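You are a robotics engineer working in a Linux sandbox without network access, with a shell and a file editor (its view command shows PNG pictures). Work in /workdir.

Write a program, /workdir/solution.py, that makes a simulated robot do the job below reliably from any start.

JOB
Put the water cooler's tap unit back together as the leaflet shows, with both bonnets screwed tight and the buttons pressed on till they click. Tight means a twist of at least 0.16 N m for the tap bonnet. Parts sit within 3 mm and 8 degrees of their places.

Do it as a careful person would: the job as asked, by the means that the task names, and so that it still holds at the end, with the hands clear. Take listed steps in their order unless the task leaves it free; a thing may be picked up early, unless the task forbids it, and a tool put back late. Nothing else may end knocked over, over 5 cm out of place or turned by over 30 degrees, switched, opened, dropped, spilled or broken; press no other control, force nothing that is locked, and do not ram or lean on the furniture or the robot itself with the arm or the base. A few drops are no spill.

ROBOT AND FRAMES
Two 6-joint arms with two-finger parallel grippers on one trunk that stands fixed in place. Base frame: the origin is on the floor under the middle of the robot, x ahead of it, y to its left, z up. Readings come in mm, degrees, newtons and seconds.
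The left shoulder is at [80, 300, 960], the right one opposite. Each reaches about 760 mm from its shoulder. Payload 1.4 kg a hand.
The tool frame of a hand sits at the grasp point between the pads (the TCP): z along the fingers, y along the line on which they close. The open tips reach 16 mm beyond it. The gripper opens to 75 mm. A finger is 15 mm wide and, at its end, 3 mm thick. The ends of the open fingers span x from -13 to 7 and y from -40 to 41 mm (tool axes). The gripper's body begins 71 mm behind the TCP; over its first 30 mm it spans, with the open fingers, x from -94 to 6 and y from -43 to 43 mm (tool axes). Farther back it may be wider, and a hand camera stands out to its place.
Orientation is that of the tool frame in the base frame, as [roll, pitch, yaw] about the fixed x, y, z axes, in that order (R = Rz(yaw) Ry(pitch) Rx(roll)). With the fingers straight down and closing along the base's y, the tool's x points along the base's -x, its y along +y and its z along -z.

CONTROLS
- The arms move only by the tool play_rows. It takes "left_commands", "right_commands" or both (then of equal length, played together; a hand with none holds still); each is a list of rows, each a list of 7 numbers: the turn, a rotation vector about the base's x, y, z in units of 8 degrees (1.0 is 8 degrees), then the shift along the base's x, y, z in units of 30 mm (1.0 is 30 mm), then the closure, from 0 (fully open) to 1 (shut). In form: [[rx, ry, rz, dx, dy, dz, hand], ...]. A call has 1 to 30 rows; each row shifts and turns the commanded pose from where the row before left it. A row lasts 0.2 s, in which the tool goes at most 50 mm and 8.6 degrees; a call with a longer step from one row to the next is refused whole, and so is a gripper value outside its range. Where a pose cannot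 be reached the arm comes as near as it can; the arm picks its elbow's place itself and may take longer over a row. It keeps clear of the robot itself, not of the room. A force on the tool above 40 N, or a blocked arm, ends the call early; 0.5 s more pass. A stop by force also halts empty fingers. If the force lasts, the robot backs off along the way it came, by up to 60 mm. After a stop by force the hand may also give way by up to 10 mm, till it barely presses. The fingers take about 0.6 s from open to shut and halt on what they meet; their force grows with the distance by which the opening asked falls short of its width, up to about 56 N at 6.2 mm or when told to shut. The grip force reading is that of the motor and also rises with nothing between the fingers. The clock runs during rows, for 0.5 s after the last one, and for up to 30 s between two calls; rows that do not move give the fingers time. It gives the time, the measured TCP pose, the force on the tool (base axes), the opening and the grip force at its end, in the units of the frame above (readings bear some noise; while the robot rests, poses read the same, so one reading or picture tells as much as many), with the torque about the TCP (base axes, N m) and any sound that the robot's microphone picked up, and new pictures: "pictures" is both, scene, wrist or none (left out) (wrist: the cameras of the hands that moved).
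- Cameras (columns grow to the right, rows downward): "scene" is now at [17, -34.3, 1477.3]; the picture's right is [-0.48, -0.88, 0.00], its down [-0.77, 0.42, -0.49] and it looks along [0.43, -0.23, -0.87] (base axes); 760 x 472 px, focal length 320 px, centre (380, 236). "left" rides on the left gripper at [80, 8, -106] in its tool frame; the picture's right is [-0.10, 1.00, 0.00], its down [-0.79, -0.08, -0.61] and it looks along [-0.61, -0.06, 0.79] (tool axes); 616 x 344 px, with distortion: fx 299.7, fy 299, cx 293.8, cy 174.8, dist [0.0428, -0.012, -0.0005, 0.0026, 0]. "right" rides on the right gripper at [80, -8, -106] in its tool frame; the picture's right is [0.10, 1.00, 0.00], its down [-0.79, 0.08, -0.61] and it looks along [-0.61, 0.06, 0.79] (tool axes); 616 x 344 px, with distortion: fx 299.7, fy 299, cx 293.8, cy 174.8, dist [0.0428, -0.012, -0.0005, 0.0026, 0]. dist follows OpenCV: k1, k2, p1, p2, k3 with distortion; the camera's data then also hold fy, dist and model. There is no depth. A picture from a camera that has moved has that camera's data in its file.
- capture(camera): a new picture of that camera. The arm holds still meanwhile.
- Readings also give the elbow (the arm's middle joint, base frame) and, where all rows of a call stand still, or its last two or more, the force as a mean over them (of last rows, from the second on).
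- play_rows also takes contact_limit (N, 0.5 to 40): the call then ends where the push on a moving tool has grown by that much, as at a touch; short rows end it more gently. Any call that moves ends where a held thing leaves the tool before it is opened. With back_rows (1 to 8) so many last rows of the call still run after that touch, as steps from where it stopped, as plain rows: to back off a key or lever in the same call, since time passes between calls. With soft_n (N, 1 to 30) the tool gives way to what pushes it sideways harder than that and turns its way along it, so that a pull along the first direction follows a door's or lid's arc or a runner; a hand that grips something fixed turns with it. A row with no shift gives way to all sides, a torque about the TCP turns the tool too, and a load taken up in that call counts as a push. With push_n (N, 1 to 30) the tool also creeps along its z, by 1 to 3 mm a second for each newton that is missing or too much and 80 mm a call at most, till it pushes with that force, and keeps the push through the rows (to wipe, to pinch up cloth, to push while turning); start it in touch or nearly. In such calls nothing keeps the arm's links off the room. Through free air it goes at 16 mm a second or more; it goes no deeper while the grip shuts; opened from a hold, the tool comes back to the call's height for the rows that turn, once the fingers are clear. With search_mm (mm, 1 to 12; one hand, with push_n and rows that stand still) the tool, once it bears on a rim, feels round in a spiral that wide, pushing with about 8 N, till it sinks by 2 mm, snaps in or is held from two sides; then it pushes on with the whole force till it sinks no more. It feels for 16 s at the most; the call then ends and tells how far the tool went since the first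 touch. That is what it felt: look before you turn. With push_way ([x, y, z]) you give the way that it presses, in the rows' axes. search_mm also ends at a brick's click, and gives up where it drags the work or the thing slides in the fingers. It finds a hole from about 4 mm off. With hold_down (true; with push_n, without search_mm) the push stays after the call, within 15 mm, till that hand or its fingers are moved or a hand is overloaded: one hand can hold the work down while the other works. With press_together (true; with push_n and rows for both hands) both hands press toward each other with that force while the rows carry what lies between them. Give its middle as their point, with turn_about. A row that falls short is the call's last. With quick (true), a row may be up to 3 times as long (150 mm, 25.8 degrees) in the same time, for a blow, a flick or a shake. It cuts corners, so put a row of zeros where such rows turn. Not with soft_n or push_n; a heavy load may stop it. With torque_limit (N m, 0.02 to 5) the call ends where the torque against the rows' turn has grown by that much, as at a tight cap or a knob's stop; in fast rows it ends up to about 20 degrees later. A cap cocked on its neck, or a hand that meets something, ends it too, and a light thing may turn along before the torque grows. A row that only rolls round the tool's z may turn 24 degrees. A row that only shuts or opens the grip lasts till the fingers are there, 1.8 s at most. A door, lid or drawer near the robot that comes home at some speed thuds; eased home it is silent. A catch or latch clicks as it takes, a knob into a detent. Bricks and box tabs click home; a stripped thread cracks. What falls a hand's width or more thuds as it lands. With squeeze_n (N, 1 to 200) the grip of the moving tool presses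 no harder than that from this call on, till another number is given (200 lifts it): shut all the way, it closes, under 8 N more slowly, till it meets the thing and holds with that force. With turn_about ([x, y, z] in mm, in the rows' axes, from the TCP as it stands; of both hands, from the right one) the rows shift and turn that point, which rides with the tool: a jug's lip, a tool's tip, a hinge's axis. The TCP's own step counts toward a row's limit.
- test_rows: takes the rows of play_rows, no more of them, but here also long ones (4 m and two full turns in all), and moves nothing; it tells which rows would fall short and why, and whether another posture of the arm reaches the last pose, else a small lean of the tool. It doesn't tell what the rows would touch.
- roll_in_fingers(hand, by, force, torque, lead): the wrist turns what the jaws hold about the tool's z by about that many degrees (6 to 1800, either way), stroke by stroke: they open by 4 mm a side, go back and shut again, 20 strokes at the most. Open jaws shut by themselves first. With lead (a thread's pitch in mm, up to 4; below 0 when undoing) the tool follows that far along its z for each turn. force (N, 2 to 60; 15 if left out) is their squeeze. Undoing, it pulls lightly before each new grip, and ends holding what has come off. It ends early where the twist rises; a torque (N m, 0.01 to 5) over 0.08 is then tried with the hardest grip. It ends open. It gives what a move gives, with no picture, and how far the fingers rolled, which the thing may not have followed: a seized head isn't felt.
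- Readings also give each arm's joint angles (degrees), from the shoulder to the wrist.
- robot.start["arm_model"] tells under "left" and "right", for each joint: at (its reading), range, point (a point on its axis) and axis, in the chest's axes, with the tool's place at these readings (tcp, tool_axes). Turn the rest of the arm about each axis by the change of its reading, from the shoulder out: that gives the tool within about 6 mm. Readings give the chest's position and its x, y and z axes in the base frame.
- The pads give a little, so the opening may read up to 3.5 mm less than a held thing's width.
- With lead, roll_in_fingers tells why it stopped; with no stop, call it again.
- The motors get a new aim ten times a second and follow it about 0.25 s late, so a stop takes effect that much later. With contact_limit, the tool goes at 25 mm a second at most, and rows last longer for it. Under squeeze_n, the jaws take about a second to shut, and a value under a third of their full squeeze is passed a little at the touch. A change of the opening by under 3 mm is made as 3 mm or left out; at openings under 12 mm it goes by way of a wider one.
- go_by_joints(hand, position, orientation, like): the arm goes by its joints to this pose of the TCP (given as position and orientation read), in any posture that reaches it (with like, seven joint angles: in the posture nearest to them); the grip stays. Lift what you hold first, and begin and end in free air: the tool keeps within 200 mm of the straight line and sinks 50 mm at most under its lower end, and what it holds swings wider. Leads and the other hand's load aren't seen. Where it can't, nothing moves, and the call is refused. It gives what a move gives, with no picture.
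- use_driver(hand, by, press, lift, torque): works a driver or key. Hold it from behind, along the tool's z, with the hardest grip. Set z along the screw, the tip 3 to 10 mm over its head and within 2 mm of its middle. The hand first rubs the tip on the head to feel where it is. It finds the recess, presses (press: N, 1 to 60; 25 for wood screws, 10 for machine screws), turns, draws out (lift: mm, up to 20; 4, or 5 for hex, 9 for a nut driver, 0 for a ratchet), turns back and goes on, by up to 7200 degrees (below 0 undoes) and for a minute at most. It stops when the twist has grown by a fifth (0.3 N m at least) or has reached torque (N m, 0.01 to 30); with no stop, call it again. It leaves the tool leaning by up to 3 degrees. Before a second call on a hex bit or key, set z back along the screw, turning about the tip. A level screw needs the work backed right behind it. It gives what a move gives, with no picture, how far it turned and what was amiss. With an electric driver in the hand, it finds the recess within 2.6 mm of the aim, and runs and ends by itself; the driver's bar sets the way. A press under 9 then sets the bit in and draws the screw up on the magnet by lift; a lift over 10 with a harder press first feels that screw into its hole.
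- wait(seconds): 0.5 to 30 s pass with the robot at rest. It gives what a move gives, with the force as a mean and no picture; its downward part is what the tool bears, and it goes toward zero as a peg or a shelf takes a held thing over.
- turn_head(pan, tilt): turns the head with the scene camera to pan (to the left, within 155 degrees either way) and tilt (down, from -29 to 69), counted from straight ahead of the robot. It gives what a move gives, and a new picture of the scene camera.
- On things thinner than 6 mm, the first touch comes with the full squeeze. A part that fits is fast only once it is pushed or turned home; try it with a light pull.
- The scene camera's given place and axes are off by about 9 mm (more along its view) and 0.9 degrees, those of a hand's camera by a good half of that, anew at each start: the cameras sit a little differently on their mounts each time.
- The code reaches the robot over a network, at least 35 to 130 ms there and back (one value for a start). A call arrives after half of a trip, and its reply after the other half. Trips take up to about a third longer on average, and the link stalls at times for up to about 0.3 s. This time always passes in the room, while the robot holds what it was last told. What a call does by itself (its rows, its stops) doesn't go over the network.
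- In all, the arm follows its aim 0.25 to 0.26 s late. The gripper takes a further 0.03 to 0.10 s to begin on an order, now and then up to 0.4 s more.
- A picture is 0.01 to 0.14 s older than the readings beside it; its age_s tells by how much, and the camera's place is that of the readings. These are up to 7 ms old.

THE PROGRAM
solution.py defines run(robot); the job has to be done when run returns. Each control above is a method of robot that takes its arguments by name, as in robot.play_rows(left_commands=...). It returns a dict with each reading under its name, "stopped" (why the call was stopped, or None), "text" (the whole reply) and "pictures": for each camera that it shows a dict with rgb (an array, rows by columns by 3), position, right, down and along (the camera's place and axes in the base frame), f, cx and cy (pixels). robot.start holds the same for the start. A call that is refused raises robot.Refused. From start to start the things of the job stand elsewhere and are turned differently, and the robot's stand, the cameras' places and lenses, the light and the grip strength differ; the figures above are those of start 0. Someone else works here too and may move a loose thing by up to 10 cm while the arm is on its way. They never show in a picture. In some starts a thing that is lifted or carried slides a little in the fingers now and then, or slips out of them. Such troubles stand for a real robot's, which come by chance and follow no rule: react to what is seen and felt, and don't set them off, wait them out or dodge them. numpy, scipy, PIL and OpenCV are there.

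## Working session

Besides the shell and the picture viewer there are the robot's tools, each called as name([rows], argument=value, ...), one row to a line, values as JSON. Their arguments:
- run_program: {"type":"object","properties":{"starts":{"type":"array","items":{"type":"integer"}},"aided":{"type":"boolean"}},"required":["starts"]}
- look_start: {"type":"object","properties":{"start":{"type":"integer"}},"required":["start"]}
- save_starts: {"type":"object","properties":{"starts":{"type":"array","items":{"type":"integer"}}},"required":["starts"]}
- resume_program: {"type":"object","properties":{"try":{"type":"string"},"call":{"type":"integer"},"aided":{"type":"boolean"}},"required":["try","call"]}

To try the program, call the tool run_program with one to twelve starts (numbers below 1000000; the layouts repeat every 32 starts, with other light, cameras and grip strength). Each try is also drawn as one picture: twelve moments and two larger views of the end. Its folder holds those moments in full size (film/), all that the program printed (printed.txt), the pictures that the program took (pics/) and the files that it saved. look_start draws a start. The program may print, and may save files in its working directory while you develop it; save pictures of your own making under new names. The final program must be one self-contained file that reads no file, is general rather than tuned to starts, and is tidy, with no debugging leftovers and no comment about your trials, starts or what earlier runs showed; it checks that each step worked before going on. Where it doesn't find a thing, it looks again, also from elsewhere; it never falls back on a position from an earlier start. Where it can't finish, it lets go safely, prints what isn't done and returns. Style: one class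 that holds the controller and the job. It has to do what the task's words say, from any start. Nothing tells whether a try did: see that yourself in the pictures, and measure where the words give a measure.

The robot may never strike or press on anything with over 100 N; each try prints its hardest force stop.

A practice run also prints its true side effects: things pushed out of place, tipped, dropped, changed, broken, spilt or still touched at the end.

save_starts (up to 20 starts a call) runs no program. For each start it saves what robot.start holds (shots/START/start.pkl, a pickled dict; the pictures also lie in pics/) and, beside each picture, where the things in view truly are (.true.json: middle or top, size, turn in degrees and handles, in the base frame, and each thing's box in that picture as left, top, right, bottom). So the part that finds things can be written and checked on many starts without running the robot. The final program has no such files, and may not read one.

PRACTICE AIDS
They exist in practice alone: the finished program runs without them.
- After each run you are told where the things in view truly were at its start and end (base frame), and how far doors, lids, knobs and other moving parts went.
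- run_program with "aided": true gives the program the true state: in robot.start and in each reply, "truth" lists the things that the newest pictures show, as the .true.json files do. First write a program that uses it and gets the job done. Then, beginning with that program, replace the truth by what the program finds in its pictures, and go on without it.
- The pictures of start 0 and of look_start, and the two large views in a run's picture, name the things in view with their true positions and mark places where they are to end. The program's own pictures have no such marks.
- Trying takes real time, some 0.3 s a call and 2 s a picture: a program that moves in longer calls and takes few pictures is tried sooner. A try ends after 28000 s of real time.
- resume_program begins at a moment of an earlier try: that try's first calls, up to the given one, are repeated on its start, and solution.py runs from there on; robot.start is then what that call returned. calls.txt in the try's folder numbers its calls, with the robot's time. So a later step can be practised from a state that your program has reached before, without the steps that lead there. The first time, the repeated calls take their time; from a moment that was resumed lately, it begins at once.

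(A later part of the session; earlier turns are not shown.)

run_program(starts=[501,502,503,504,505,506,507,508])

```text
start 501: the program ran to its end; ended at 1837 s after 1044 calls; force stops 0; side effects: none; picture: runs/050_start501/film.png
truly, at the start (base frame, mm): tap seal middle [497.0, 86.0, 751.0], turned 45.0 degrees; tap plunger middle [614.0, 67.0, 766.0], turned -125.0 degrees; tap spring middle [441.0, 185.0, 748.0], turned 100.0 degrees; tap seal middle [413.0, -490.0, 751.0], turned -63.0 degrees; tap plunger middle [411.0, -426.0, 766.0], turned -23.0 degrees; tap spring middle [462.0, -481.0, 748.0], turned -13.0 degrees; drip pan middle [399.0, 59.0, 752.0], turned -102.0 degrees; drip float middle [574.0, -441.0, 752.0], turned -116.0 degrees; drip grille middle [385.0, -225.0, 755.0], turned -90.0 degrees; tap bonnet middle [489.0, 187.0, 757.0], turned -85.0 degrees; blue tap button middle [569.0, 231.0, 748.0], turned 115.0 degrees; tap bonnet middle [612.0, -354.0, 757.0], turned -141.0 degrees; grey tap button middle [486.0, -531.0, 748.0], turned 81.0 degrees; yellow plug middle [389.0, 377.0, 745.0], turned -90.0 degrees; yellow lead middle [268.0, 425.0, 743.0]; yellow plug middle [389.0, 473.0, 745.0], turned -90.0 degrees
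truly, at the end (base frame, mm): tap plunger middle [539.0, -174.0, 943.0], turned -146.0 degrees; tap plunger middle [540.0, -70.0, 943.0], turned 44.0 degrees; drip pan middle [539.0, -122.0, 764.0], turned -90.0 degrees; drip grille middle [538.0, -123.0, 775.0], turned 90.0 degrees; tap bonnet middle [540.0, -70.0, 932.0], turned 142.0 degrees; blue tap button middle [540.0, -70.0, 970.0], turned 85.0 degrees; tap bonnet middle [539.0, -174.0, 932.0], turned 172.0 degrees; grey tap button middle [539.0, -174.0, 970.0], turned 120.0 degrees; cup tube middle [408.0, -615.0, 805.0], turned -90.0 degrees; yellow lead middle [268.0, 425.0, 743.0]; yellow plug middle [389.0, 473.0, 745.0], turned -90.0 degrees; green plug middle [387.0, 537.0, 745.0], turned -90.0 degrees; yellow plug middle [389.0, 377.0, 745.0], turned -90.0 degrees; cup tube middle [552.0, -615.0, 805.0], turned -90.0 degrees
The tap unit is assembled.

start 502: the program ran to its end; ended at 1962 s after 1200 calls; force stops 0; side effects: none; picture: runs/050_start502/film.png
truly, at the start (base frame, mm): tap seal middle [263.0, 0.0, 751.0], turned -98.0 degrees; tap plunger middle [405.0, 268.0, 766.0], turned 24.0 degrees; tap spring middle [428.0, 199.0, 748.0], turned -72.0 degrees; tap seal middle [321.0, -326.0, 751.0], turned -157.0 degrees; tap plunger middle [487.0, -292.0, 766.0], turned 92.0 degrees; tap spring middle [200.0, -282.0, 748.0], turned -138.0 degrees; drip pan middle [273.0, 116.0, 752.0], turned -107.0 degrees; drip float middle [186.0, 68.0, 752.0], turned 81.0 degrees; drip grille middle [235.0, -125.0, 755.0], turned -90.0 degrees; tap bonnet middle [555.0, 290.0, 757.0], turned -71.0 degrees; blue tap button middle [418.0, -172.0, 748.0], turned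 106.0 degrees; tap bonnet middle [407.0, -314.0, 757.0], turned 173.0 degrees; grey tap button middle [466.0, -157.0, 748.0], turned -8.0 degrees; cooler tap unit middle [410.0, -20.0, 829.0], turned -90.0 degrees; tap unit leaflet middle [594.0, -20.0, 973.0], turned -90.0 degrees
truly, at the end (base frame, mm): tap plunger middle [389.0, -71.0, 943.0], turned 2.0 degrees; tap plunger middle [390.0, 32.0, 943.0], turned 134.0 degrees; drip pan middle [389.0, -20.0, 764.0], turned -90.0 degrees; drip grille middle [389.0, -20.0, 775.0], turned 90.0 degrees; tap bonnet middle [389.0, -71.0, 932.0], turned 138.0 degrees; blue tap button middle [390.0, 32.0, 970.0], turned 127.0 degrees; tap bonnet middle [390.0, 33.0, 932.0], turned -133.0 degrees; grey tap button middle [389.0, -71.0, 970.0], turned -20.0 degrees; cup tube middle [258.0, -515.0, 805.0], turned -90.0 degrees; cup tube middle [402.0, -515.0, 805.0], turned -90.0 degrees; yellow plug middle [239.0, 477.0, 745.0], turned -90.0 degrees; yellow plug middle [239.0, 573.0, 745.0], turned -90.0 degrees; green plug middle [236.0, 637.0, 745.0], turned -90.0 degrees; yellow lead middle [118.0, 525.0, 743.0]; top plate middle [245.0, -800.0, 761.0], turned -90.0 degrees; cup collector base middle [410.0, -800.0, 824.0], turned -90.0 degrees
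The tap unit is assembled.

start 503: the program ran to its end; ended at 1819 s after 1140 calls; force stops 0; side effects: none; picture: runs/050_start503/film.png
truly, at the start (base frame, mm): tap seal middle [553.0, 110.0, 751.0], turned 30.0 degrees; tap plunger middle [426.0, 152.0, 766.0], turned 45.0 degrees; tap spring middle [591.0, 270.0, 748.0], turned -4.0 degrees; tap seal middle [529.0, -336.0, 751.0], turned 115.0 degrees; tap plunger middle [517.0, -190.0, 766.0], turned 45.0 degrees; tap spring middle [395.0, -180.0, 748.0], turned 46.0 degrees; drip pan middle [321.0, 84.0, 752.0], turned -104.0 degrees; drip float middle [558.0, -191.0, 752.0], turned -104.0 degrees; drip grille middle [335.0, -125.0, 755.0], turned -90.0 degrees; tap bonnet middle [521.0, 179.0, 757.0], turned -91.0 degrees; blue tap button middle [536.0, 275.0, 748.0], turned 85.0 degrees; tap bonnet middle [312.0, -291.0, 757.0], turned 10.0 degrees; grey tap button middle [410.0, -129.0, 748.0], turned 72.0 degrees; cup tube middle [358.0, -515.0, 805.0], turned -90.0 degrees; yellow plug middle [339.0, 477.0, 745.0], turned -90.0 degrees; yellow lead middle [218.0, 525.0, 743.0]
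truly, at the end (base frame, mm): drip pan middle [487.0, -20.0, 764.0], turned -89.0 degrees; drip grille middle [487.0, -21.0, 775.0], turned 91.0 degrees; tap bonnet middle [489.0, -72.0, 932.0], turned 156.0 degrees; blue tap button middle [487.0, 33.0, 970.0], turned 56.0 degrees; tap bonnet middle [487.0, 32.0, 932.0], turned 8.0 degrees; grey tap button middle [489.0, -72.0, 970.0], turned 82.0 degrees; cup tube middle [358.0, -515.0, 805.0], turned -90.0 degrees; yellow plug middle [339.0, 477.0, 745.0], turned -90.0 degrees; cup tube middle [502.0, -515.0, 805.0], turned -90.0 degrees; yellow plug middle [339.0, 573.0, 745.0], turned -90.0 degrees; yellow lead middle [218.0, 525.0, 743.0]; green plug middle [336.0, 637.0, 745.0], turned -90.0 degrees; top plate middle [345.0, -800.0, 761.0], turned -90.0 degrees
The tap unit is assembled.

start 504: the program ran to its end; ended at 2042 s after 810 calls; force stops 0; side effects: none; picture: runs/050_start504/film.png
truly, at the start (base frame, mm): tap seal middle [376.0, 327.0, 751.0], turned -51.0 degrees; tap plunger middle [549.0, 313.0, 747.0], turned -30.0 degrees; tap spring middle [407.0, 87.0, 748.0], turned -176.0 degrees; tap seal middle [390.0, -19.0, 751.0], turned 16.0 degrees; tap plunger middle [523.0, -146.0, 766.0], turned -56.0 degrees; tap spring middle [410.0, -265.0, 748.0], turned 74.0 degrees; drip pan middle [327.0, 153.0, 752.0], turned -79.0 degrees; drip float middle [466.0, -125.0, 752.0], turned -11.0 degrees; drip grille middle [335.0, -75.0, 755.0], turned -90.0 degrees; tap bonnet middle [313.0, 345.0, 757.0], turned -67.0 degrees; blue tap button middle [614.0, 276.0, 748.0], turned 118.0 degrees; tap bonnet middle [315.0, -290.0, 757.0], turned -69.0 degrees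; grey tap button middle [501.0, -268.0, 748.0], turned 168.0 degrees; cup tube middle [358.0, -465.0, 805.0], turned -90.0 degrees; cup tube middle [502.0, -465.0, 805.0], turned -90.0 degrees; cooler tap unit middle [510.0, 30.0, 829.0], turned -90.0 degrees
truly, at the end (base frame, mm): tap seal middle [493.0, -22.0, 917.0], turned -148.0 degrees; tap plunger middle [493.0, -22.0, 943.0], turned -118.0 degrees; tap spring middle [435.0, 148.0, 748.0], turned -174.0 degrees; tap seal middle [494.0, 82.0, 917.0], turned 4.0 degrees; tap plunger middle [493.0, 82.0, 943.0], turned -38.0 degrees; tap spring middle [494.0, 83.0, 940.0], turned 54.0 degrees; drip pan middle [493.0, 31.0, 764.0], turned -90.0 degrees; drip grille middle [494.0, 31.0, 775.0], turned 90.0 degrees; tap bonnet middle [313.0, 345.0, 757.0], turned -67.0 degrees; blue tap button middle [614.0, 276.0, 748.0], turned 118.0 degrees; tap bonnet middle [315.0, -290.0, 757.0], turned -69.0 degrees; grey tap button middle [501.0, -268.0, 748.0], turned 168.0 degrees; cup tube middle [358.0, -465.0, 805.0], turned -90.0 degrees; yellow plug middle [339.0, 527.0, 745.0], turned -90.0 degrees; cup tube middle [502.0, -465.0, 805.0], turned -90.0 degrees; yellow lead middle [218.0, 575.0, 743.0]
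Trouble: the spring has moved
Trouble: the spring has moved
Trouble: the spring has moved
Trouble: the hand did not reach the spring
Trouble: the hand did not reach the spring
Trouble: the hand did not reach the spring
Trouble: the hand did not reach the spring
Trouble: the hand did not reach the spring
Trouble: the hand did not reach the spring
Trouble: the hand did not reach the spring
Trouble: the hand did not reach the spring
Trouble: the hand did not reach the spring
Trouble: the hand did not reach the spring
Trouble: the hand did not reach the spring
Trouble: the hand did not reach the spring
Trouble: the hand did not reach the spring
Trouble: the hand did not reach the spring
Trouble: the hand did not reach the spring
Trouble: the hand did not reach the spring
Trouble: the hand did not reach the spring
Trouble: the hand did not reach the spring
Trouble: the hand did not reach the spring
Not done: spring, bonnet, bonnet, blue button, grey button

start 505: the program ran to its end; ended at 1995 s after 1312 calls; force stops 0; side effects: none; picture: runs/050_start505/film.png
truly, at the start (base frame, mm): tap seal middle [314.0, 181.0, 751.0], turned -154.0 degrees; tap spring middle [429.0, 167.0, 748.0], turned 76.0 degrees; tap seal middle [412.0, -199.0, 751.0], turned -97.0 degrees; tap plunger middle [342.0, -187.0, 766.0], turned -101.0 degrees; tap spring middle [601.0, -125.0, 748.0], turned 160.0 degrees; drip pan middle [374.0, 160.0, 752.0], turned -91.0 degrees; drip float middle [458.0, -44.0, 752.0], turned 80.0 degrees; drip grille middle [385.0, -75.0, 755.0], turned -90.0 degrees; tap bonnet middle [512.0, 234.0, 763.0], turned 4.0 degrees; blue tap button middle [620.0, 190.0, 748.0], turned -114.0 degrees; tap bonnet middle [469.0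, -287.0, 757.0], turned 156.0 degrees; grey tap button middle [494.0, -172.0, 748.0], turned -167.0 degrees; cup tube middle [408.0, -465.0, 805.0], turned -90.0 degrees; cup tube middle [552.0, -465.0, 805.0], turned -90.0 degrees; cooler tap unit middle [560.0, 30.0, 829.0], turned -90.0 degrees; top plate middle [395.0, -750.0, 761.0], turned -90.0 degrees
truly, at the end (base frame, mm): drip pan middle [539.0, 30.0, 764.0], turned -90.0 degrees; drip grille middle [539.0, 30.0, 775.0], turned -90.0 degrees; tap bonnet middle [541.0, -23.0, 932.0], turned -16.0 degrees; blue tap button middle [540.0, 82.0, 970.0], turned -143.0 degrees; tap bonnet middle [540.0, 81.0, 932.0], turned 9.0 degrees; grey tap button middle [540.0, -23.0, 970.0], turned -143.0 degrees; cup tube middle [408.0, -465.0, 805.0], turned -90.0 degrees; yellow lead middle [268.0, 575.0, 743.0]; yellow plug middle [389.0, 527.0, 745.0], turned -90.0 degrees; yellow plug middle [389.0, 623.0, 745.0], turned -90.0 degrees; cup tube middle [552.0, -465.0, 805.0], turned -90.0 degrees; green plug middle [387.0, 687.0, 745.0], turned -90.0 degrees; top plate middle [395.0, -750.0, 761.0], turned -90.0 degrees
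The tap unit is assembled.

start 506: the program ran to its end; ended at 2377 s after 1429 calls; force stops 0; side effects: none; picture: runs/050_start506/film.png
truly, at the start (base frame, mm): tap seal middle [310.0, -157.0, 751.0], turned -164.0 degrees; tap plunger middle [286.0, 225.0, 766.0], turned -40.0 degrees; tap spring middle [338.0, 111.0, 748.0], turned -25.0 degrees; tap seal middle [285.0, -254.0, 751.0], turned 163.0 degrees; tap plunger middle [303.0, -347.0, 766.0], turned -123.0 degrees; tap spring middle [364.0, -168.0, 748.0], turned -155.0 degrees; drip pan middle [213.0, 96.0, 752.0], turned -88.0 degrees; drip float middle [398.0, -252.0, 752.0], turned -96.0 degrees; drip grille middle [235.0, -125.0, 755.0], turned -90.0 degrees; tap bonnet middle [503.0, 222.0, 757.0], turned 7.0 degrees; blue tap button middle [399.0, 233.0, 748.0], turned 160.0 degrees; tap bonnet middle [452.0, -410.0, 757.0], turned -175.0 degrees; grey tap button middle [475.0, -222.0, 748.0], turned 134.0 degrees; cooler tap unit middle [410.0, -20.0, 829.0], turned -90.0 degrees; tap unit leaflet middle [594.0, -20.0, 973.0], turned -90.0 degrees; cup tube middle [258.0, -515.0, 805.0], turned -90.0 degrees
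truly, at the end (base frame, mm): tap plunger middle [388.0, 34.0, 943.0], turned -57.0 degrees; tap plunger middle [392.0, -71.0, 943.0], turned -94.0 degrees; drip pan middle [390.0, -19.0, 764.0], turned -88.0 degrees; drip grille middle [390.0, -19.0, 775.0], turned 92.0 degrees; tap bonnet middle [392.0, -70.0, 932.0], turned -152.0 degrees; blue tap button middle [388.0, 34.0, 970.0], turned 152.0 degrees; tap bonnet middle [388.0, 33.0, 932.0], turned -138.0 degrees; grey tap button middle [392.0, -71.0, 970.0], turned 167.0 degrees; cup tube middle [258.0, -515.0, 805.0], turned -90.0 degrees; cup tube middle [402.0, -515.0, 805.0], turned -90.0 degrees; yellow plug middle [239.0, 477.0, 745.0], turned -90.0 degrees; yellow plug middle [239.0, 573.0, 745.0], turned -90.0 degrees; green plug middle [236.0, 637.0, 745.0], turned -90.0 degrees; yellow lead middle [118.0, 525.0, 743.0]; top plate middle [245.0, -800.0, 761.0], turned -90.0 degrees; cup collector base middle [410.0, -800.0, 824.0], turned -90.0 degrees
Trouble: the pan slipped out
Trouble: the left hand did not get out of the way
Trouble: the hand did not reach the grille
Trouble: the bonnet has moved
The tap unit is assembled.

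start 507: the program ran to its end; ended at 1999 s after 1176 calls; force stops 0; side effects: none; picture: runs/050_start507/film.png
truly, at the start (base frame, mm): tap seal middle [284.0, 366.0, 751.0], turned -84.0 degrees; tap plunger middle [448.0, 206.0, 766.0], turned 45.0 degrees; tap spring middle [387.0, 214.0, 748.0], turned -153.0 degrees; tap seal middle [513.0, 213.0, 751.0], turned -15.0 degrees; tap plunger middle [538.0, -204.0, 766.0], turned -129.0 degrees; tap spring middle [443.0, -229.0, 748.0], turned -57.0 degrees; drip pan middle [288.0, 186.0, 752.0], turned -102.0 degrees; drip float middle [489.0, -254.0, 752.0], turned 43.0 degrees; drip grille middle [283.0, -75.0, 755.0], turned -93.0 degrees; tap bonnet middle [629.0, 364.0, 757.0], turned 122.0 degrees; blue tap button middle [247.0, 55.0, 748.0], turned 176.0 degrees; tap bonnet middle [468.0, -118.0, 757.0], turned -145.0 degrees; grey tap button middle [609.0, -311.0, 748.0], turned 38.0 degrees; cup tube middle [452.0, -465.0, 805.0], turned -90.0 degrees; cup tube middle [308.0, -465.0, 805.0], turned -90.0 degrees; cooler tap unit middle [460.0, 30.0, 829.0], turned -90.0 degrees
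truly, at the end (base frame, mm): tap plunger middle [440.0, 80.0, 943.0], turned 23.0 degrees; tap plunger middle [441.0, -23.0, 943.0], turned -151.0 degrees; drip pan middle [440.0, 29.0, 764.0], turned -89.0 degrees; drip grille middle [440.0, 29.0, 775.0], turned -89.0 degrees; tap bonnet middle [442.0, -23.0, 932.0], turned 90.0 degrees; blue tap button middle [440.0, 80.0, 970.0], turned 137.0 degrees; tap bonnet middle [440.0, 81.0, 932.0], turned 147.0 degrees; grey tap button middle [441.0, -23.0, 970.0], turned 77.0 degrees; cup tube middle [308.0, -465.0, 805.0], turned -90.0 degrees; cup tube middle [452.0, -465.0, 805.0], turned -90.0 degrees; yellow plug middle [289.0, 527.0, 745.0], turned -90.0 degrees; yellow plug middle [289.0, 623.0, 745.0], turned -90.0 degrees; yellow lead middle [168.0, 575.0, 743.0]; green plug middle [287.0, 687.0, 745.0], turned -90.0 degrees; top plate middle [295.0, -750.0, 761.0], turned -90.0 degrees; cup collector base middle [460.0, -750.0, 824.0], turned -90.0 degrees
The tap unit is assembled.

start 508: the program ran to its end; ended at 2159 s after 1228 calls; force stops 0; side effects: none; picture: runs/050_start508/film.png
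truly, at the start (base frame, mm): tap seal middle [302.0, -78.0, 751.0], turned -45.0 degrees; tap plunger middle [378.0, 269.0, 766.0], turned 57.0 degrees; tap spring middle [426.0, 389.0, 748.0], turned 39.0 degrees; tap seal middle [317.0, -203.0, 751.0], turned -133.0 degrees; tap plunger middle [386.0, -171.0, 766.0], turned -170.0 degrees; tap spring middle [455.0, -182.0, 748.0], turned 22.0 degrees; drip pan middle [260.0, 266.0, 752.0], turned -46.0 degrees; drip float middle [366.0, -119.0, 752.0], turned 166.0 degrees; drip grille middle [235.0, -75.0, 755.0], turned -90.0 degrees; tap bonnet middle [460.0, 323.0, 757.0], turned 122.0 degrees; blue tap button middle [383.0, 392.0, 748.0], turned -65.0 degrees; tap bonnet middle [342.0, -296.0, 757.0], turned -66.0 degrees; grey tap button middle [470.0, -248.0, 748.0], turned 112.0 degrees; cup tube middle [258.0, -465.0, 805.0], turned -90.0 degrees; cup tube middle [402.0, -465.0, 805.0], turned -90.0 degrees; cooler tap unit middle [410.0, 30.0, 829.0], turned -90.0 degrees
truly, at the end (base frame, mm): tap plunger middle [392.0, -22.0, 943.0], turned 47.0 degrees; tap plunger middle [392.0, 82.0, 943.0], turned -149.0 degrees; drip pan middle [391.0, 31.0, 764.0], turned -90.0 degrees; drip grille middle [391.0, 31.0, 775.0], turned -90.0 degrees; tap bonnet middle [392.0, -22.0, 932.0], turned -79.0 degrees; blue tap button middle [392.0, 82.0, 970.0], turned -116.0 degrees; tap bonnet middle [392.0, 82.0, 932.0], turned -141.0 degrees; grey tap button middle [392.0, -22.0, 970.0], turned 154.0 degrees; cup tube middle [258.0, -465.0, 805.0], turned -90.0 degrees; cup tube middle [402.0, -465.0, 805.0], turned -90.0 degrees; yellow plug middle [239.0, 527.0, 745.0], turned -90.0 degrees; yellow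 plug middle [239.0, 623.0, 745.0], turned -90.0 degrees; green plug middle [236.0, 687.0, 745.0], turned -90.0 degrees; yellow lead middle [118.0, 575.0, 743.0]; top plate middle [245.0, -750.0, 761.0], turned -90.0 degrees; cup collector base middle [410.0, -750.0, 824.0], turned -90.0 degrees
Trouble: the grey button has moved
Trouble: the grey button has moved
The tap unit is assembled.
```

```bash
cd /workdir; tail -130 runs/050_start504/calls.txt | awk '{printf "%s ",$0; if (NR%5==0) print ""}' | cut -c1-200; cat src/d_move.py
```

```text
681 1490.8 s play_rows 682 1494.6 s play_rows 683 1520.4 s play_rows 684 1527.2 s play_rows 685 1531.1 s play_rows 
686 1531.2 s capture 687 1534.0 s play_rows 688 1534.1 s capture 689 1536.0 s play_rows 690 1537.4 s play_rows 
691 1538.9 s play_rows 692 1541.2 s play_rows 693 1548.0 s play_rows 694 1552.1 s play_rows 695 1578.0 s play_rows 
696 1585.1 s play_rows 697 1588.2 s play_rows 698 1588.3 s capture 699 1591.1 s play_rows 700 1591.9 s play_rows 
701 1592.1 s capture 702 1594.4 s play_rows 703 1595.8 s play_rows 704 1597.3 s play_rows 705 1599.5 s play_rows 
706 1606.4 s play_rows 707 1612.5 s play_rows 708 1638.5 s play_rows 709 1645.3 s play_rows 710 1647.7 s play_rows 
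711 1647.9 s capture 712 1650.7 s play_rows 713 1650.8 s capture 714 1652.6 s play_rows 715 1654.0 s play_rows 
716 1655.7 s play_rows 717 1658.0 s play_rows 718 1664.9 s play_rows 719 1670.5 s play_rows 720 1695.4 s play_rows 
721 1702.7 s play_rows 722 1705.3 s play_rows 723 1705.5 s capture 724 1708.2 s play_rows 725 1709.0 s play_rows 
726 1709.2 s capture 727 1711.2 s play_rows 728 1712.6 s play_rows 729 1714.1 s play_rows 730 1716.4 s play_rows 
731 1723.3 s play_rows 732 1725.8 s play_rows 733 1749.7 s play_rows 734 1756.5 s play_rows 735 1758.1 s play_rows 
736 1758.2 s capture 737 1760.9 s play_rows 738 1761.8 s play_rows 739 1761.9 s capture 740 1763.9 s play_rows 
741 1765.3 s play_rows 742 1766.8 s play_rows 743 1769.1 s play_rows 744 1775.9 s play_rows 745 1778.7 s play_rows 
746 1799.9 s play_rows 747 1806.6 s play_rows 748 1809.5 s play_rows 749 1809.6 s capture 750 1812.2 s play_rows 
751 1813.1 s play_rows 752 1813.2 s capture 753 1815.2 s play_rows 754 1816.6 s play_rows 755 1818.0 s play_rows 
756 1820.4 s play_rows 757 1827.1 s play_rows 758 1831.0 s play_rows 759 1852.5 s play_rows 760 1859.3 s play_rows 
761 1862.8 s play_rows 762 1862.9 s capture 763 1865.7 s play_rows 764 1865.8 s capture 765 1867.6 s play_rows 
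766 1869.0 s play_rows 767 1870.5 s play_rows 768 1872.8 s play_rows 769 1879.5 s play_rows 770 1882.0 s play_rows 
771 1903.3 s play_rows 772 1910.1 s play_rows 773 1913.2 s play_rows 774 1913.3 s capture 775 1916.0 s play_rows 
776 1916.8 s play_rows 777 1917.0 s capture 778 1919.2 s play_rows 779 1920.6 s play_rows 780 1922.1 s play_rows 
781 1924.4 s play_rows 782 1931.5 s play_rows 783 1936.9 s play_rows 784 1958.8 s play_rows 785 1965.8 s play_rows 
786 1968.8 s play_rows 787 1969.0 s capture 788 1971.7 s play_rows 789 1972.6 s play_rows 790 1972.7 s capture 
791 1974.6 s play_rows 792 1976.0 s play_rows 793 1977.5 s play_rows 794 1979.8 s play_rows 795 1986.7 s play_rows 
796 1989.8 s play_rows 797 2010.3 s play_rows 798 2017.1 s play_rows 799 2019.6 s play_rows 800 2019.7 s capture 
801 2022.4 s play_rows 802 2023.2 s play_rows 803 2024.1 s play_rows 804 2024.2 s capture 805 2026.2 s play_rows 
806 2027.7 s play_rows 807 2029.2 s play_rows 808 2031.6 s play_rows 809 2038.3 s play_rows 810 2042.0 s play_rows 

    # ------------------------------------------------------------ room to move

    def obstacles(self, hand, without=()):
        """All that this hand's arm must not touch. A loose plunger tips easily and gets more room."""
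        boxes = [bounds(self.where(self.mat), TABLE_TOP), bounds(np.eye(4), HEAD_POST), PLATE_ROOM]
        for thing in self.things:
            if thing.known and thing.parent is not hand and not any(thing is other for other in without):
                frame, margin = self.where(thing), 4 * (thing.name == 'plunger' and thing.parent is self.mat)
                boxes += [bounds(frame, piece.corners, margin) for piece in thing.model.walls]
        other = self.other(hand)
        for centre, radius in zip(arm_balls(self.links(other)), ARM_BALLS[:, 4]):
            boxes.append(bounds(shift(*centre), lathe((radius, -radius), (radius, radius), sides=4)))
        return np.array(boxes)

    def other(self, hand):
        return self.hands[hand is self.hands[0]]

    def hand_points(self, opening, load=None, grasp=None):
        """Surface of the hand and its load in the tool's frame, each point with the room it needs."""
        tip, rest, palm = self.skins['hand']
        finger = np.vstack([tip, rest]) + [0, opening / 2, 0, 0]
        points = [finger, finger * [1, -1, 1, 1], palm]
        if load is not None:
            surface = carry(self.local(load) if grasp is None else grasp, self.skins[load.kind])
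            points.append(np.pad(surface, ((0, 0), (0, 1))))
        return np.vstack(points)

    def clearance(self, hand, joints, points, obstacles, enough=40.0):
        """Least room round the arm and the hand's points.

        The wrist must also stay ahead of the shoulder, a load over the table, and the hand off the robot's
        plate by the readings too, since the robot goes by those.
        """
        frames = self.links(hand, joints)
        ahead = (frames[4] - frames[0])[:3, 3] @ frames[0, :3, 0]
        arm = min((distances(obstacles, arm_balls(frames)[3:]) - ARM_BALLS[3:, 4]).min(), ahead - 50)
        if hand.held:
            arm = min(arm, max(frames[-1, 0, 3] - self.local(self.mat)[0, 3] - TABLE_EDGE - 18, 8))
        if frames[-1, 0, 3] < 330:
            read = forward(hand.shoulder, joints - self.joint_error(hand))[-1]
            arm = min(arm, distances(PLATE_ROOM[None], carry(read, points[:, :3])).min() + 2)
        middle = (points[:, :3].min(0) + points[:, :3].max(0)) / 2
        size = np.linalg.norm(points[:, :3] - middle, axis=1).max()
        near = distances(obstacles, carry(frames[-1], [middle]))[:, 0] < size + enough
        if arm < 0 or not near.any():
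            return min(arm, enough)
        return min(arm, enough, (distances(obstacles[near], carry(frames[-1], points[:, :3])) - points[:, 3]).min())

    def reach(self, hand, frame):
        """True joint angles for a tool pose, or None."""
        joints = backward(self.base(hand), frame)
        return joints if self.spare(hand, joints, frame) > 0 else None

    def spare(self, hand, joints, frame):
        """Degrees left to a joint's limit, or to where a straight elbow makes the readings useless."""
        left = slack(joints - self.joint_error(hand))
        if left > 0:
            unshifted = backward(hand.shoulder, frame)
            straighter, other = sorted((unshifted[2], joints[2]))
            left = min(left, slack(unshifted) + 2 * DEG, 15 * DEG + 1.3 * straighter - other)
        return left / DEG

    def way_is_free(self, hand, start, goal, points, obstacles, margins, wanted):
        """Walks a straight line of joint angles in strides that the clearance allows.

        The room needed grows from the margins at the two ends to what is wanted.
        """
        sweep = max(np.abs(goal - start) @ [750, 750, 500, 320, 250, 130], 1)
        share = 0
        while share < 1:
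            need = min(min(margins + 0.004 * wanted * sweep * np.array([share, 1 - share])), wanted)
            room = self.clearance(hand, start + share * (goal - start), points, obstacles, 70)
            if room < need:
                return False
            share += max(1.5 * (room - need), 12) / sweep
        return True

    def find_way(self, hand, goal, wanted):
        """Corners of a way from the present joint angles to the goal that leaves the room wanted, or None."""
        start, obstacles = self.true_joints(hand), self.obstacles(hand)
        points, random = self.hand_points(hand.opening, hand.held), self.random
        ends = [self.clearance(hand, joints, points, obstacles) - 3 for joints in (start, goal)]
        if self.way_is_free(hand, start, goal, points, obstacles, ends, wanted):
            return [goal]
        trees = [[([start], ends[0])], [([goal], ends[1])]]
        for attempt in range(900):
            mine, theirs = trees[attempt % 2], trees[1 - attempt % 2]
            path, margin = mine[random.integers(len(mine)) if attempt > 24 else 0]
            if attempt % 6 > 3:
                via = path[-1] + random.uniform(0, 0.7) * (theirs[0][0][0] - path[-1])
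                via += random.normal([0, -14, -8, 0, 0, 0], [12, 14, 14, 20, 12, 15]) * DEG * random.uniform(0.3, 1.6)
            else:
                mean, spread = ([-50, 0, 55], [45, 35, 55]) if attempt % 6 < 2 else ([-10, 0, 15], [20, 70, 25])
                step = random.normal(mean, spread) * random.uniform(0.5, 1.6)
                via = backward(self.base(hand), shift(*step) @ self.links(hand, path[-1])[-1])
            if (slack(via - self.joint_error(hand)) < DEG or self.clearance(hand, via, points, obstacles) < wanted + 3
                    or not self.way_is_free(hand, path[-1], via, points, obstacles, (margin, wanted), wanted)):
                continue
            mine.append((path + [via], wanted))
            for rest, last in sorted(theirs, key=lambda node: len(node[0]) + np.linalg.norm(node[0][-1] - via))[:4]:
                if self.way_is_free(hand, via, rest[-1], points, obstacles, (wanted, last), wanted):
                    way = path + [via] + rest[::-1]
                    return (way[::-1] if attempt % 2 else way)[1:]
        return None

    # ------------------------------------------------------------ moving

    def set_up_motion(self, start):
        def padded(points, room):
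            return np.pad(points, ((0, 0), (0, 1)), constant_values=room)

        tip, *rest = FINGERS[0].pieces
        self.skins = {kind: skin(model.walls, 10 if model.radius > 50 else 6) for kind, model in SHAPES.items()}
        self.skins['hand'] = (padded(skin([tip], 4), 0), padded(skin(rest, 10), 1),
                              padded(skin(PALM.pieces + STALK.pieces, 12), 2))
        for hand in self.hands:
            hand.command, hand.closure = self.tool_reading(hand, start), 0.0
            hand.sag, hand.friction = np.zeros(6), FRICTION.copy()
        self.reply, self.sounds, self.random = start, '', np.random.default_rng(1)

    def take_reply(self, reply):
        self.reply = reply
        self.sounds += str(reply.get('heard', ''))
        for hand in self.hands:
            self.note_posture(hand, self.tool_reading(hand, reply), reply[hand.name + '_opening'])
        return reply

    def play(self, hand, aims, **options):
        """Sends joint aims as rows, in the hundredths of a degree and tenths of a mm that the robot counts.

        Returns whether all of them ran, and raises where a held part is lost on the way.
        """
        steps, last = [], backward(hand.shoulder, hand.command)
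        for aim in aims:
            count = int(np.nan_to_num(np.abs(aim - last) @ ARM_SWEEP) / 100) + 1
            steps += list(np.linspace(np.where(np.isnan(last), aim, last), aim, count + 1)[1:])
            last = aim
        rows = []
        for aim in steps:
            frame = forward(hand.shoulder, aim)[-1]
            spin, step = rotation_vector(frame @ inverse(hand.command)) / DEG, (frame - hand.command)[:3, 3]
            count = int(max(np.linalg.norm(spin) / 8, np.linalg.norm(step) / 45)) + 1
            spin, step = (spin / count).round(2), (step / count).round(1)
            rows += [[*map(float, spin / 8), *map(float, step / 30), hand.closure]] * count
            hand.command = pose(turn(count * spin * DEG) @ hand.command, hand.command[:3, 3] + count * step)
        done = True
        while rows and done:
            reply = self.take_reply(self.robot.play_rows(**{hand.name + '_commands': rows[:30]}, **options))
            done = not (reply['stopped'] or 'commanded pose is now' in reply['text'] or 'out of reach' in reply['text'])
            rows, hand.command = rows[30:], hand.command if done else self.tool_reading(hand, reply)
        if hand.held and not self.grips(hand, hand.move.grasp.width):
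            self.take_reply(self.robot.wait(seconds=1))
            self.insist(self.grips(hand, hand.move.grasp.width), f'the {hand.held.name} slipped out')
        return done

    def pinches(self, hand):
        return hand.opening > 1 and self.reply[hand.name + '_finger_force'] > 3

    def grips(self, hand, width):
        return self.pinches(hand) and width - 4.5 < hand.opening < width + 2

    def follow(self, hand, path, learn=True, lead=0, **options):
        """Runs along true joint angles, leading each joint by its friction, its play and the force wanted.

        What a joint then lags tells of its sag after a long move, and after a short one of its friction too.
        """
        path = np.array([self.true_joints(hand), *path])
        steps = np.diff(path, axis=0)
        way = np.tanh(steps / (0.03 * DEG)) * (np.ptp(path, axis=0) > 0.1 * DEG)
        aims = path[1:] - self.joint_error(hand) + hand.sag + way * hand.friction + lead
        aims = (aims + way * BACKLASH + np.abs(way) * hand.lash).clip(JOINT_LOW - 2 * DEG, JOINT_HIGH + 2 * DEG)
        done, last = self.play(hand, aims, **options), steps[-3:].sum(0)
        if done:
            hand.lash = np.where(np.abs(last) > 0.8 * DEG, -np.sign(last) * BACKLASH, hand.lash)
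        if done and learn:
            lag = aims[-1] - hand.joints - hand.sag - way[-1] * hand.friction
            far = min(np.ptp(path, axis=0).max() / (25 * DEG), 1)
            lag = lag.clip(-(0.5 + far) * DEG, (0.5 + far) * DEG) * (np.abs(way[-1]) > 0.9)
            hand.sag += (0.3 + 0.4 * far) * lag
            hand.friction = (hand.friction + 0.17 * (1 - far) * lag * way[-1]).clip(0.4 * FRICTION, 1.7 * FRICTION)
        return done

    def travel(self, hand, frame, rooms=ROOMS):
        """Goes to a tool pose by a free way. Returns whether it got there."""
        goal = self.reach(hand, frame)
        return goal is not None and self.go(hand, goal, rooms)

    def go(self, hand, joints, rooms=ROOMS):
        """Takes the widest way that it finds, and a narrow one more slowly."""
        for room in rooms:
            way = self.find_way(hand, joints, room)
            if way:
                break
        else:
            return False
        path, last = [], self.true_joints(hand)
        for corner in way:
            count = int(np.abs(corner - last) @ ARM_SWEEP / (room * (2 if hand.held else 3.2))) + 2
            shares = np.linspace(0, 1, count + 1)[1:, None]
            path += list(last + (0.3 * (1 - np.cos(np.pi * shares)) + 0.4 * shares) * (corner - last))
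            last = corner
        return self.follow(hand, path)

    def line(self, hand, goal, start=None, about=(0, 0, 0), stride=6.0):
        """Joint angles along a straight line of a point on the tool."""
        start = self.where(hand) if start is None else start
        first, last = carry(start, about), carry(goal, about)
        spin = rotation_vector(goal @ inverse(start))
        count = int(max(np.linalg.norm(last - first), 90 * np.linalg.norm(spin)) / stride) + 1
        return [backward(self.base(hand), pose(turn(share * spin) @ start, first + share * (last - first))
                         @ shift(*-np.array(about))) for share in np.linspace(0, 1, count + 1)[1:]]

    def glide(self, hand, goal, about=(0, 0, 0), stride=6.0, **options):
        path = self.line(hand, goal, about=about, stride=stride)
        return not np.isnan(path).any() and self.follow(hand, path, **options)

    def miss(self, hand, goal, about):
        here = self.where(hand)
        return np.r_[rotation_vector(goal @ inverse(here)), carry(goal, about) - carry(here, about)]

    def nudge(self, hand, goal, about, allowed, **options):
        """Small move with as few joints as will do, since each joint that slips adds its own error."""
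        joints, scale = self.true_joints(hand), np.array(allowed) * [DEG, DEG, DEG, 1, 1, 1]
        frames = self.links(hand, joints)
        rates = joint_twists(frames, carry(frames[-1], about)) / scale[:, None]
        wanted, options_by_cost = self.miss(hand, goal, about) / scale, []
        for pattern in range(1, 64):
            used = pattern >> np.arange(6) & 1 > 0
            step = np.zeros(6)
            step[used] = np.linalg.lstsq(rates[:, used], wanted, rcond=1e-4)[0]
            scatter = used * np.where(np.abs(step) < 0.25 * DEG, 0.17, 0.12) * DEG
            cost = sum((term ** 2).sum() for term in (rates @ step - wanted, rates * scatter, step / (4 * DEG)))
            options_by_cost.append((slack(hand.joints + step) < min(slack(hand.joints), -DEG), cost, pattern, step))
        step = min(options_by_cost)[-1]
        count = int(np.linalg.norm(wanted[3:] * scale[3:]) / 5) + 1
        return self.follow(hand, joints + np.linspace(0, 1, count + 1)[1:, None] * step, **options)

    def settle(self, hand, goal, about=(0, 0, 0), allowed=(1, 1, 1.5, 0.7, 0.7, 1), tries=8, **options):
        """Nudges till the tool's turn (degrees) and a point's place miss by no more than allowed.

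        Gives up where something holds the hand back.
        """
        scale, gaps = np.array(allowed) * [DEG, DEG, DEG, 1, 1, 1], []
        for attempt in range(tries + 1):
            miss = self.miss(hand, goal, about)
            if np.abs(miss / scale).max() < 1 + 0.06 * attempt:
                return True
            gaps.append(miss[3:])
            held_back = attempt > 1 and np.dot(gaps[-3:], unit(gaps[-3])).min() > max(4, 0.6 * np.linalg.norm(gaps[-3]))
            if attempt == tries or held_back or not self.nudge(hand, goal, about, allowed, **options):
                return False

    def set_opening(self, hand, opening, **options):
        hand.closure = float(np.clip(1 - opening / 75, 0, 1))
        rows = [[0.0] * 6 + [hand.closure]] * 2
        return self.take_reply(self.robot.play_rows(**{hand.name + '_commands': rows}, **options))

    def look(self, camera):
        return self.open_view(camera.name, self.robot.capture(camera=camera.name)['pictures'][camera.name])

    def press(self, hand, force, point, **options):
        """Pushes down at a point of the tool by bending the soft joints."""
        joints = self.true_joints(hand)
        ramp = np.linspace(0.2, 1, 6)[:, None] * self.bend(hand, joints, force, point)
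        return self.follow(hand, [joints] * len(ramp), learn=False, lead=ramp, **options)

    def bend(self, hand, joints, force, point):
        frames = self.links(hand, joints)
        return -force * joint_twists(frames, carry(frames[-1], point))[5] / STIFFNESS

    def let_up(self, hand):
        self.follow(hand, [self.true_joints(hand)] * 2, learn=False)

    @staticmethod
    def insist(condition, trouble):
        if not condition:
            raise RuntimeError(trouble)

    def park(self, hand):
        joints = np.array([40 * hand.side, 3, 88, 72, 0, 0]) * DEG
        if np.abs(hand.joints - joints).max() > 5 * DEG:
            arrived = self.go(hand, joints + self.joint_error(hand))
            self.insist(arrived, f'the {hand.name} hand did not get out of the way')
```

View /workdir/runs/050_start504/film.png

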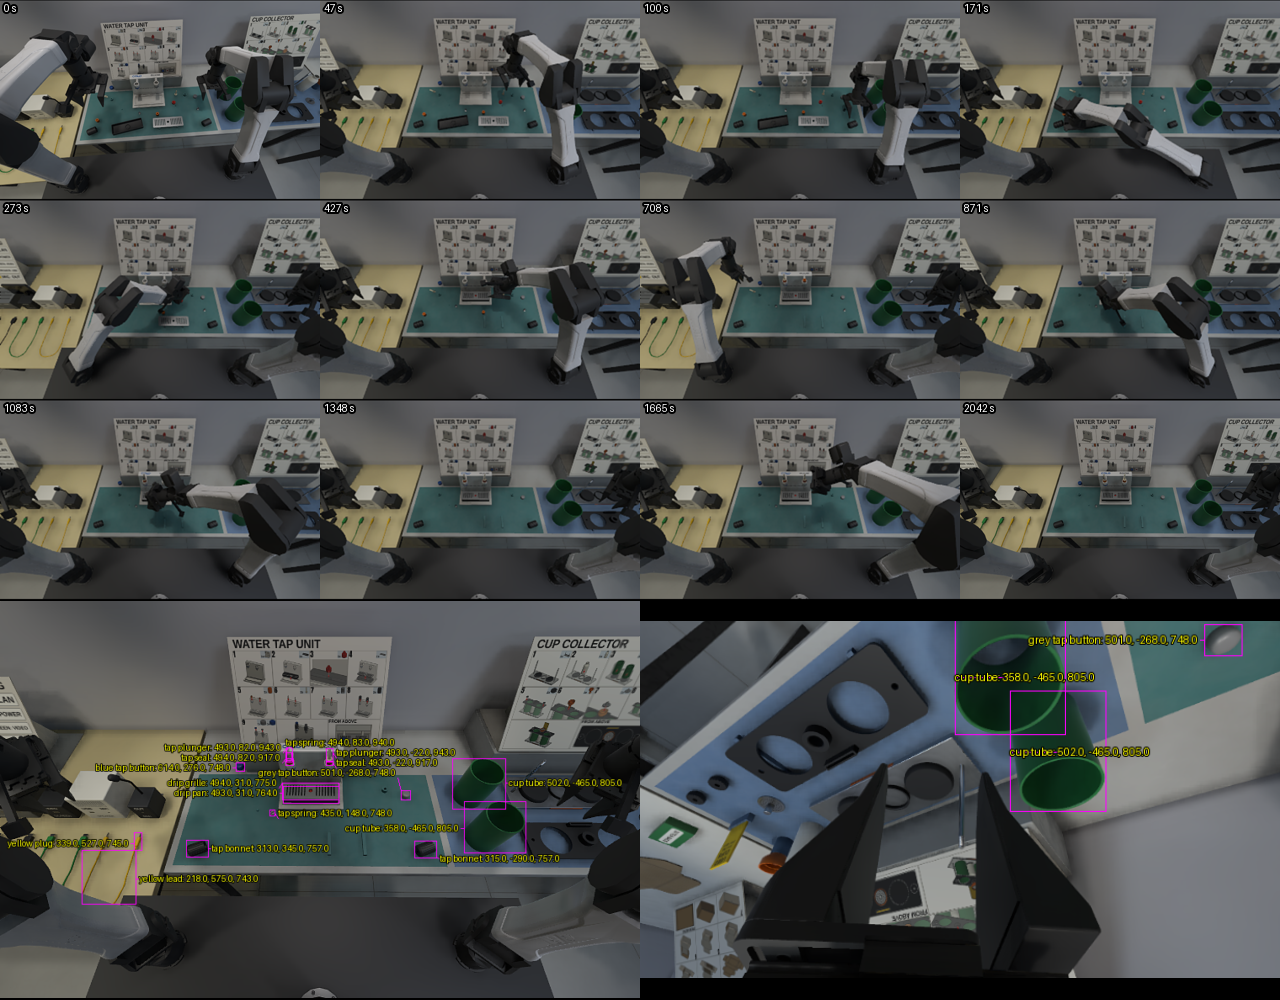

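```bash
cd /workdir; export OMP_NUM_THREADS=1 OPENBLAS_NUM_THREADS=1; cat dev/pm.py; grep -n 'capture\|turn_head' runs/050_start504/calls.txt | awk '$2>900 && $2<1400 {printf "%s/%s ",$1,$2}' | sed 's/[0-9]*://g'; echo; ls runs/050_start504/pics/*.png | wc -l; ls runs/050_start504/pics/ | grep png | tail -3
```

```text
# pm.py RUN a b cols scale : montage of raw pics of a run between numbers
import cv2,glob,os,sys,numpy as np
run,a,b,cols,sc=sys.argv[1],int(sys.argv[2]),int(sys.argv[3]),int(sys.argv[4]),float(sys.argv[5])
num=lambda f:int(os.path.basename(f).split('_')[0])
fs=sorted([f for f in glob.glob(f'/workdir/runs/{run}/pics/*.png') if a<=num(f)<=b],key=num); T=[]
for f in fs:
    im=cv2.imread(f); im=cv2.convertScaleAbs(im,alpha=235/max(60,np.percentile(im,99)))
    if 'scene' not in f: im=im[::-1,::-1]
    im=cv2.resize(im,(int(616*sc),int(344*sc)),interpolation=cv2.INTER_AREA); cv2.putText(im,os.path.basename(f)[:-4],(4,16),0,.55,(0,255,255),2); T.append(im)
while len(T)%cols: T.append(T[0]*0)
cv2.imwrite('/tmp/a.png',np.vstack([np.hstack(T[i:i+cols]) for i in range(0,len(T),cols)]))
515/905.7 519/920.2 523/928.3 524/928.9 533/937.1 534/937.5 546/949.0 547/949.4 550/953.6 551/953.9 557/984.7 560/988.5 562/990.7 569/1035.4 572/1039.1 582/1085.0 585/1088.7 595/1139.5 598/1143.3 608/1193.7 610/1196.6 621/1250.2 623/1253.1 633/1302.3 637/1306.8 647/1359.5 650/1363.2 
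199
856_right.png
866_right.png
870_right.png
```

```bash
cd /workdir; export OMP_NUM_THREADS=1 OPENBLAS_NUM_THREADS=1; ls runs/050_start504/pics/ | grep png | tail -50 | tr '\n' ' '; rm -f /tmp/a.png; python3 dev/pm.py 050_start504 560 680 3 1.0
```

```text
571_right.png 575_left.png 576_right.png 585_left.png 586_right.png 598_left.png 599_right.png 602_left.png 603_right.png 610_left.png 613_left.png 615_left.png 623_right.png 626_right.png 637_right.png 640_right.png 650_right.png 654_right.png 664_right.png 666_right.png 678_right.png 680_right.png 691_right.png 695_right.png 706_right.png 709_right.png 719_right.png 723_right.png 733_right.png 736_right.png 747_right.png 749_right.png 760_right.png 763_right.png 773_right.png 775_right.png 786_right.png 789_right.png 800_right.png 803_right.png 813_right.png 816_right.png 827_right.png 829_right.png 839_right.png 842_right.png 853_right.png 856_right.png 866_right.png 870_right.png 
```

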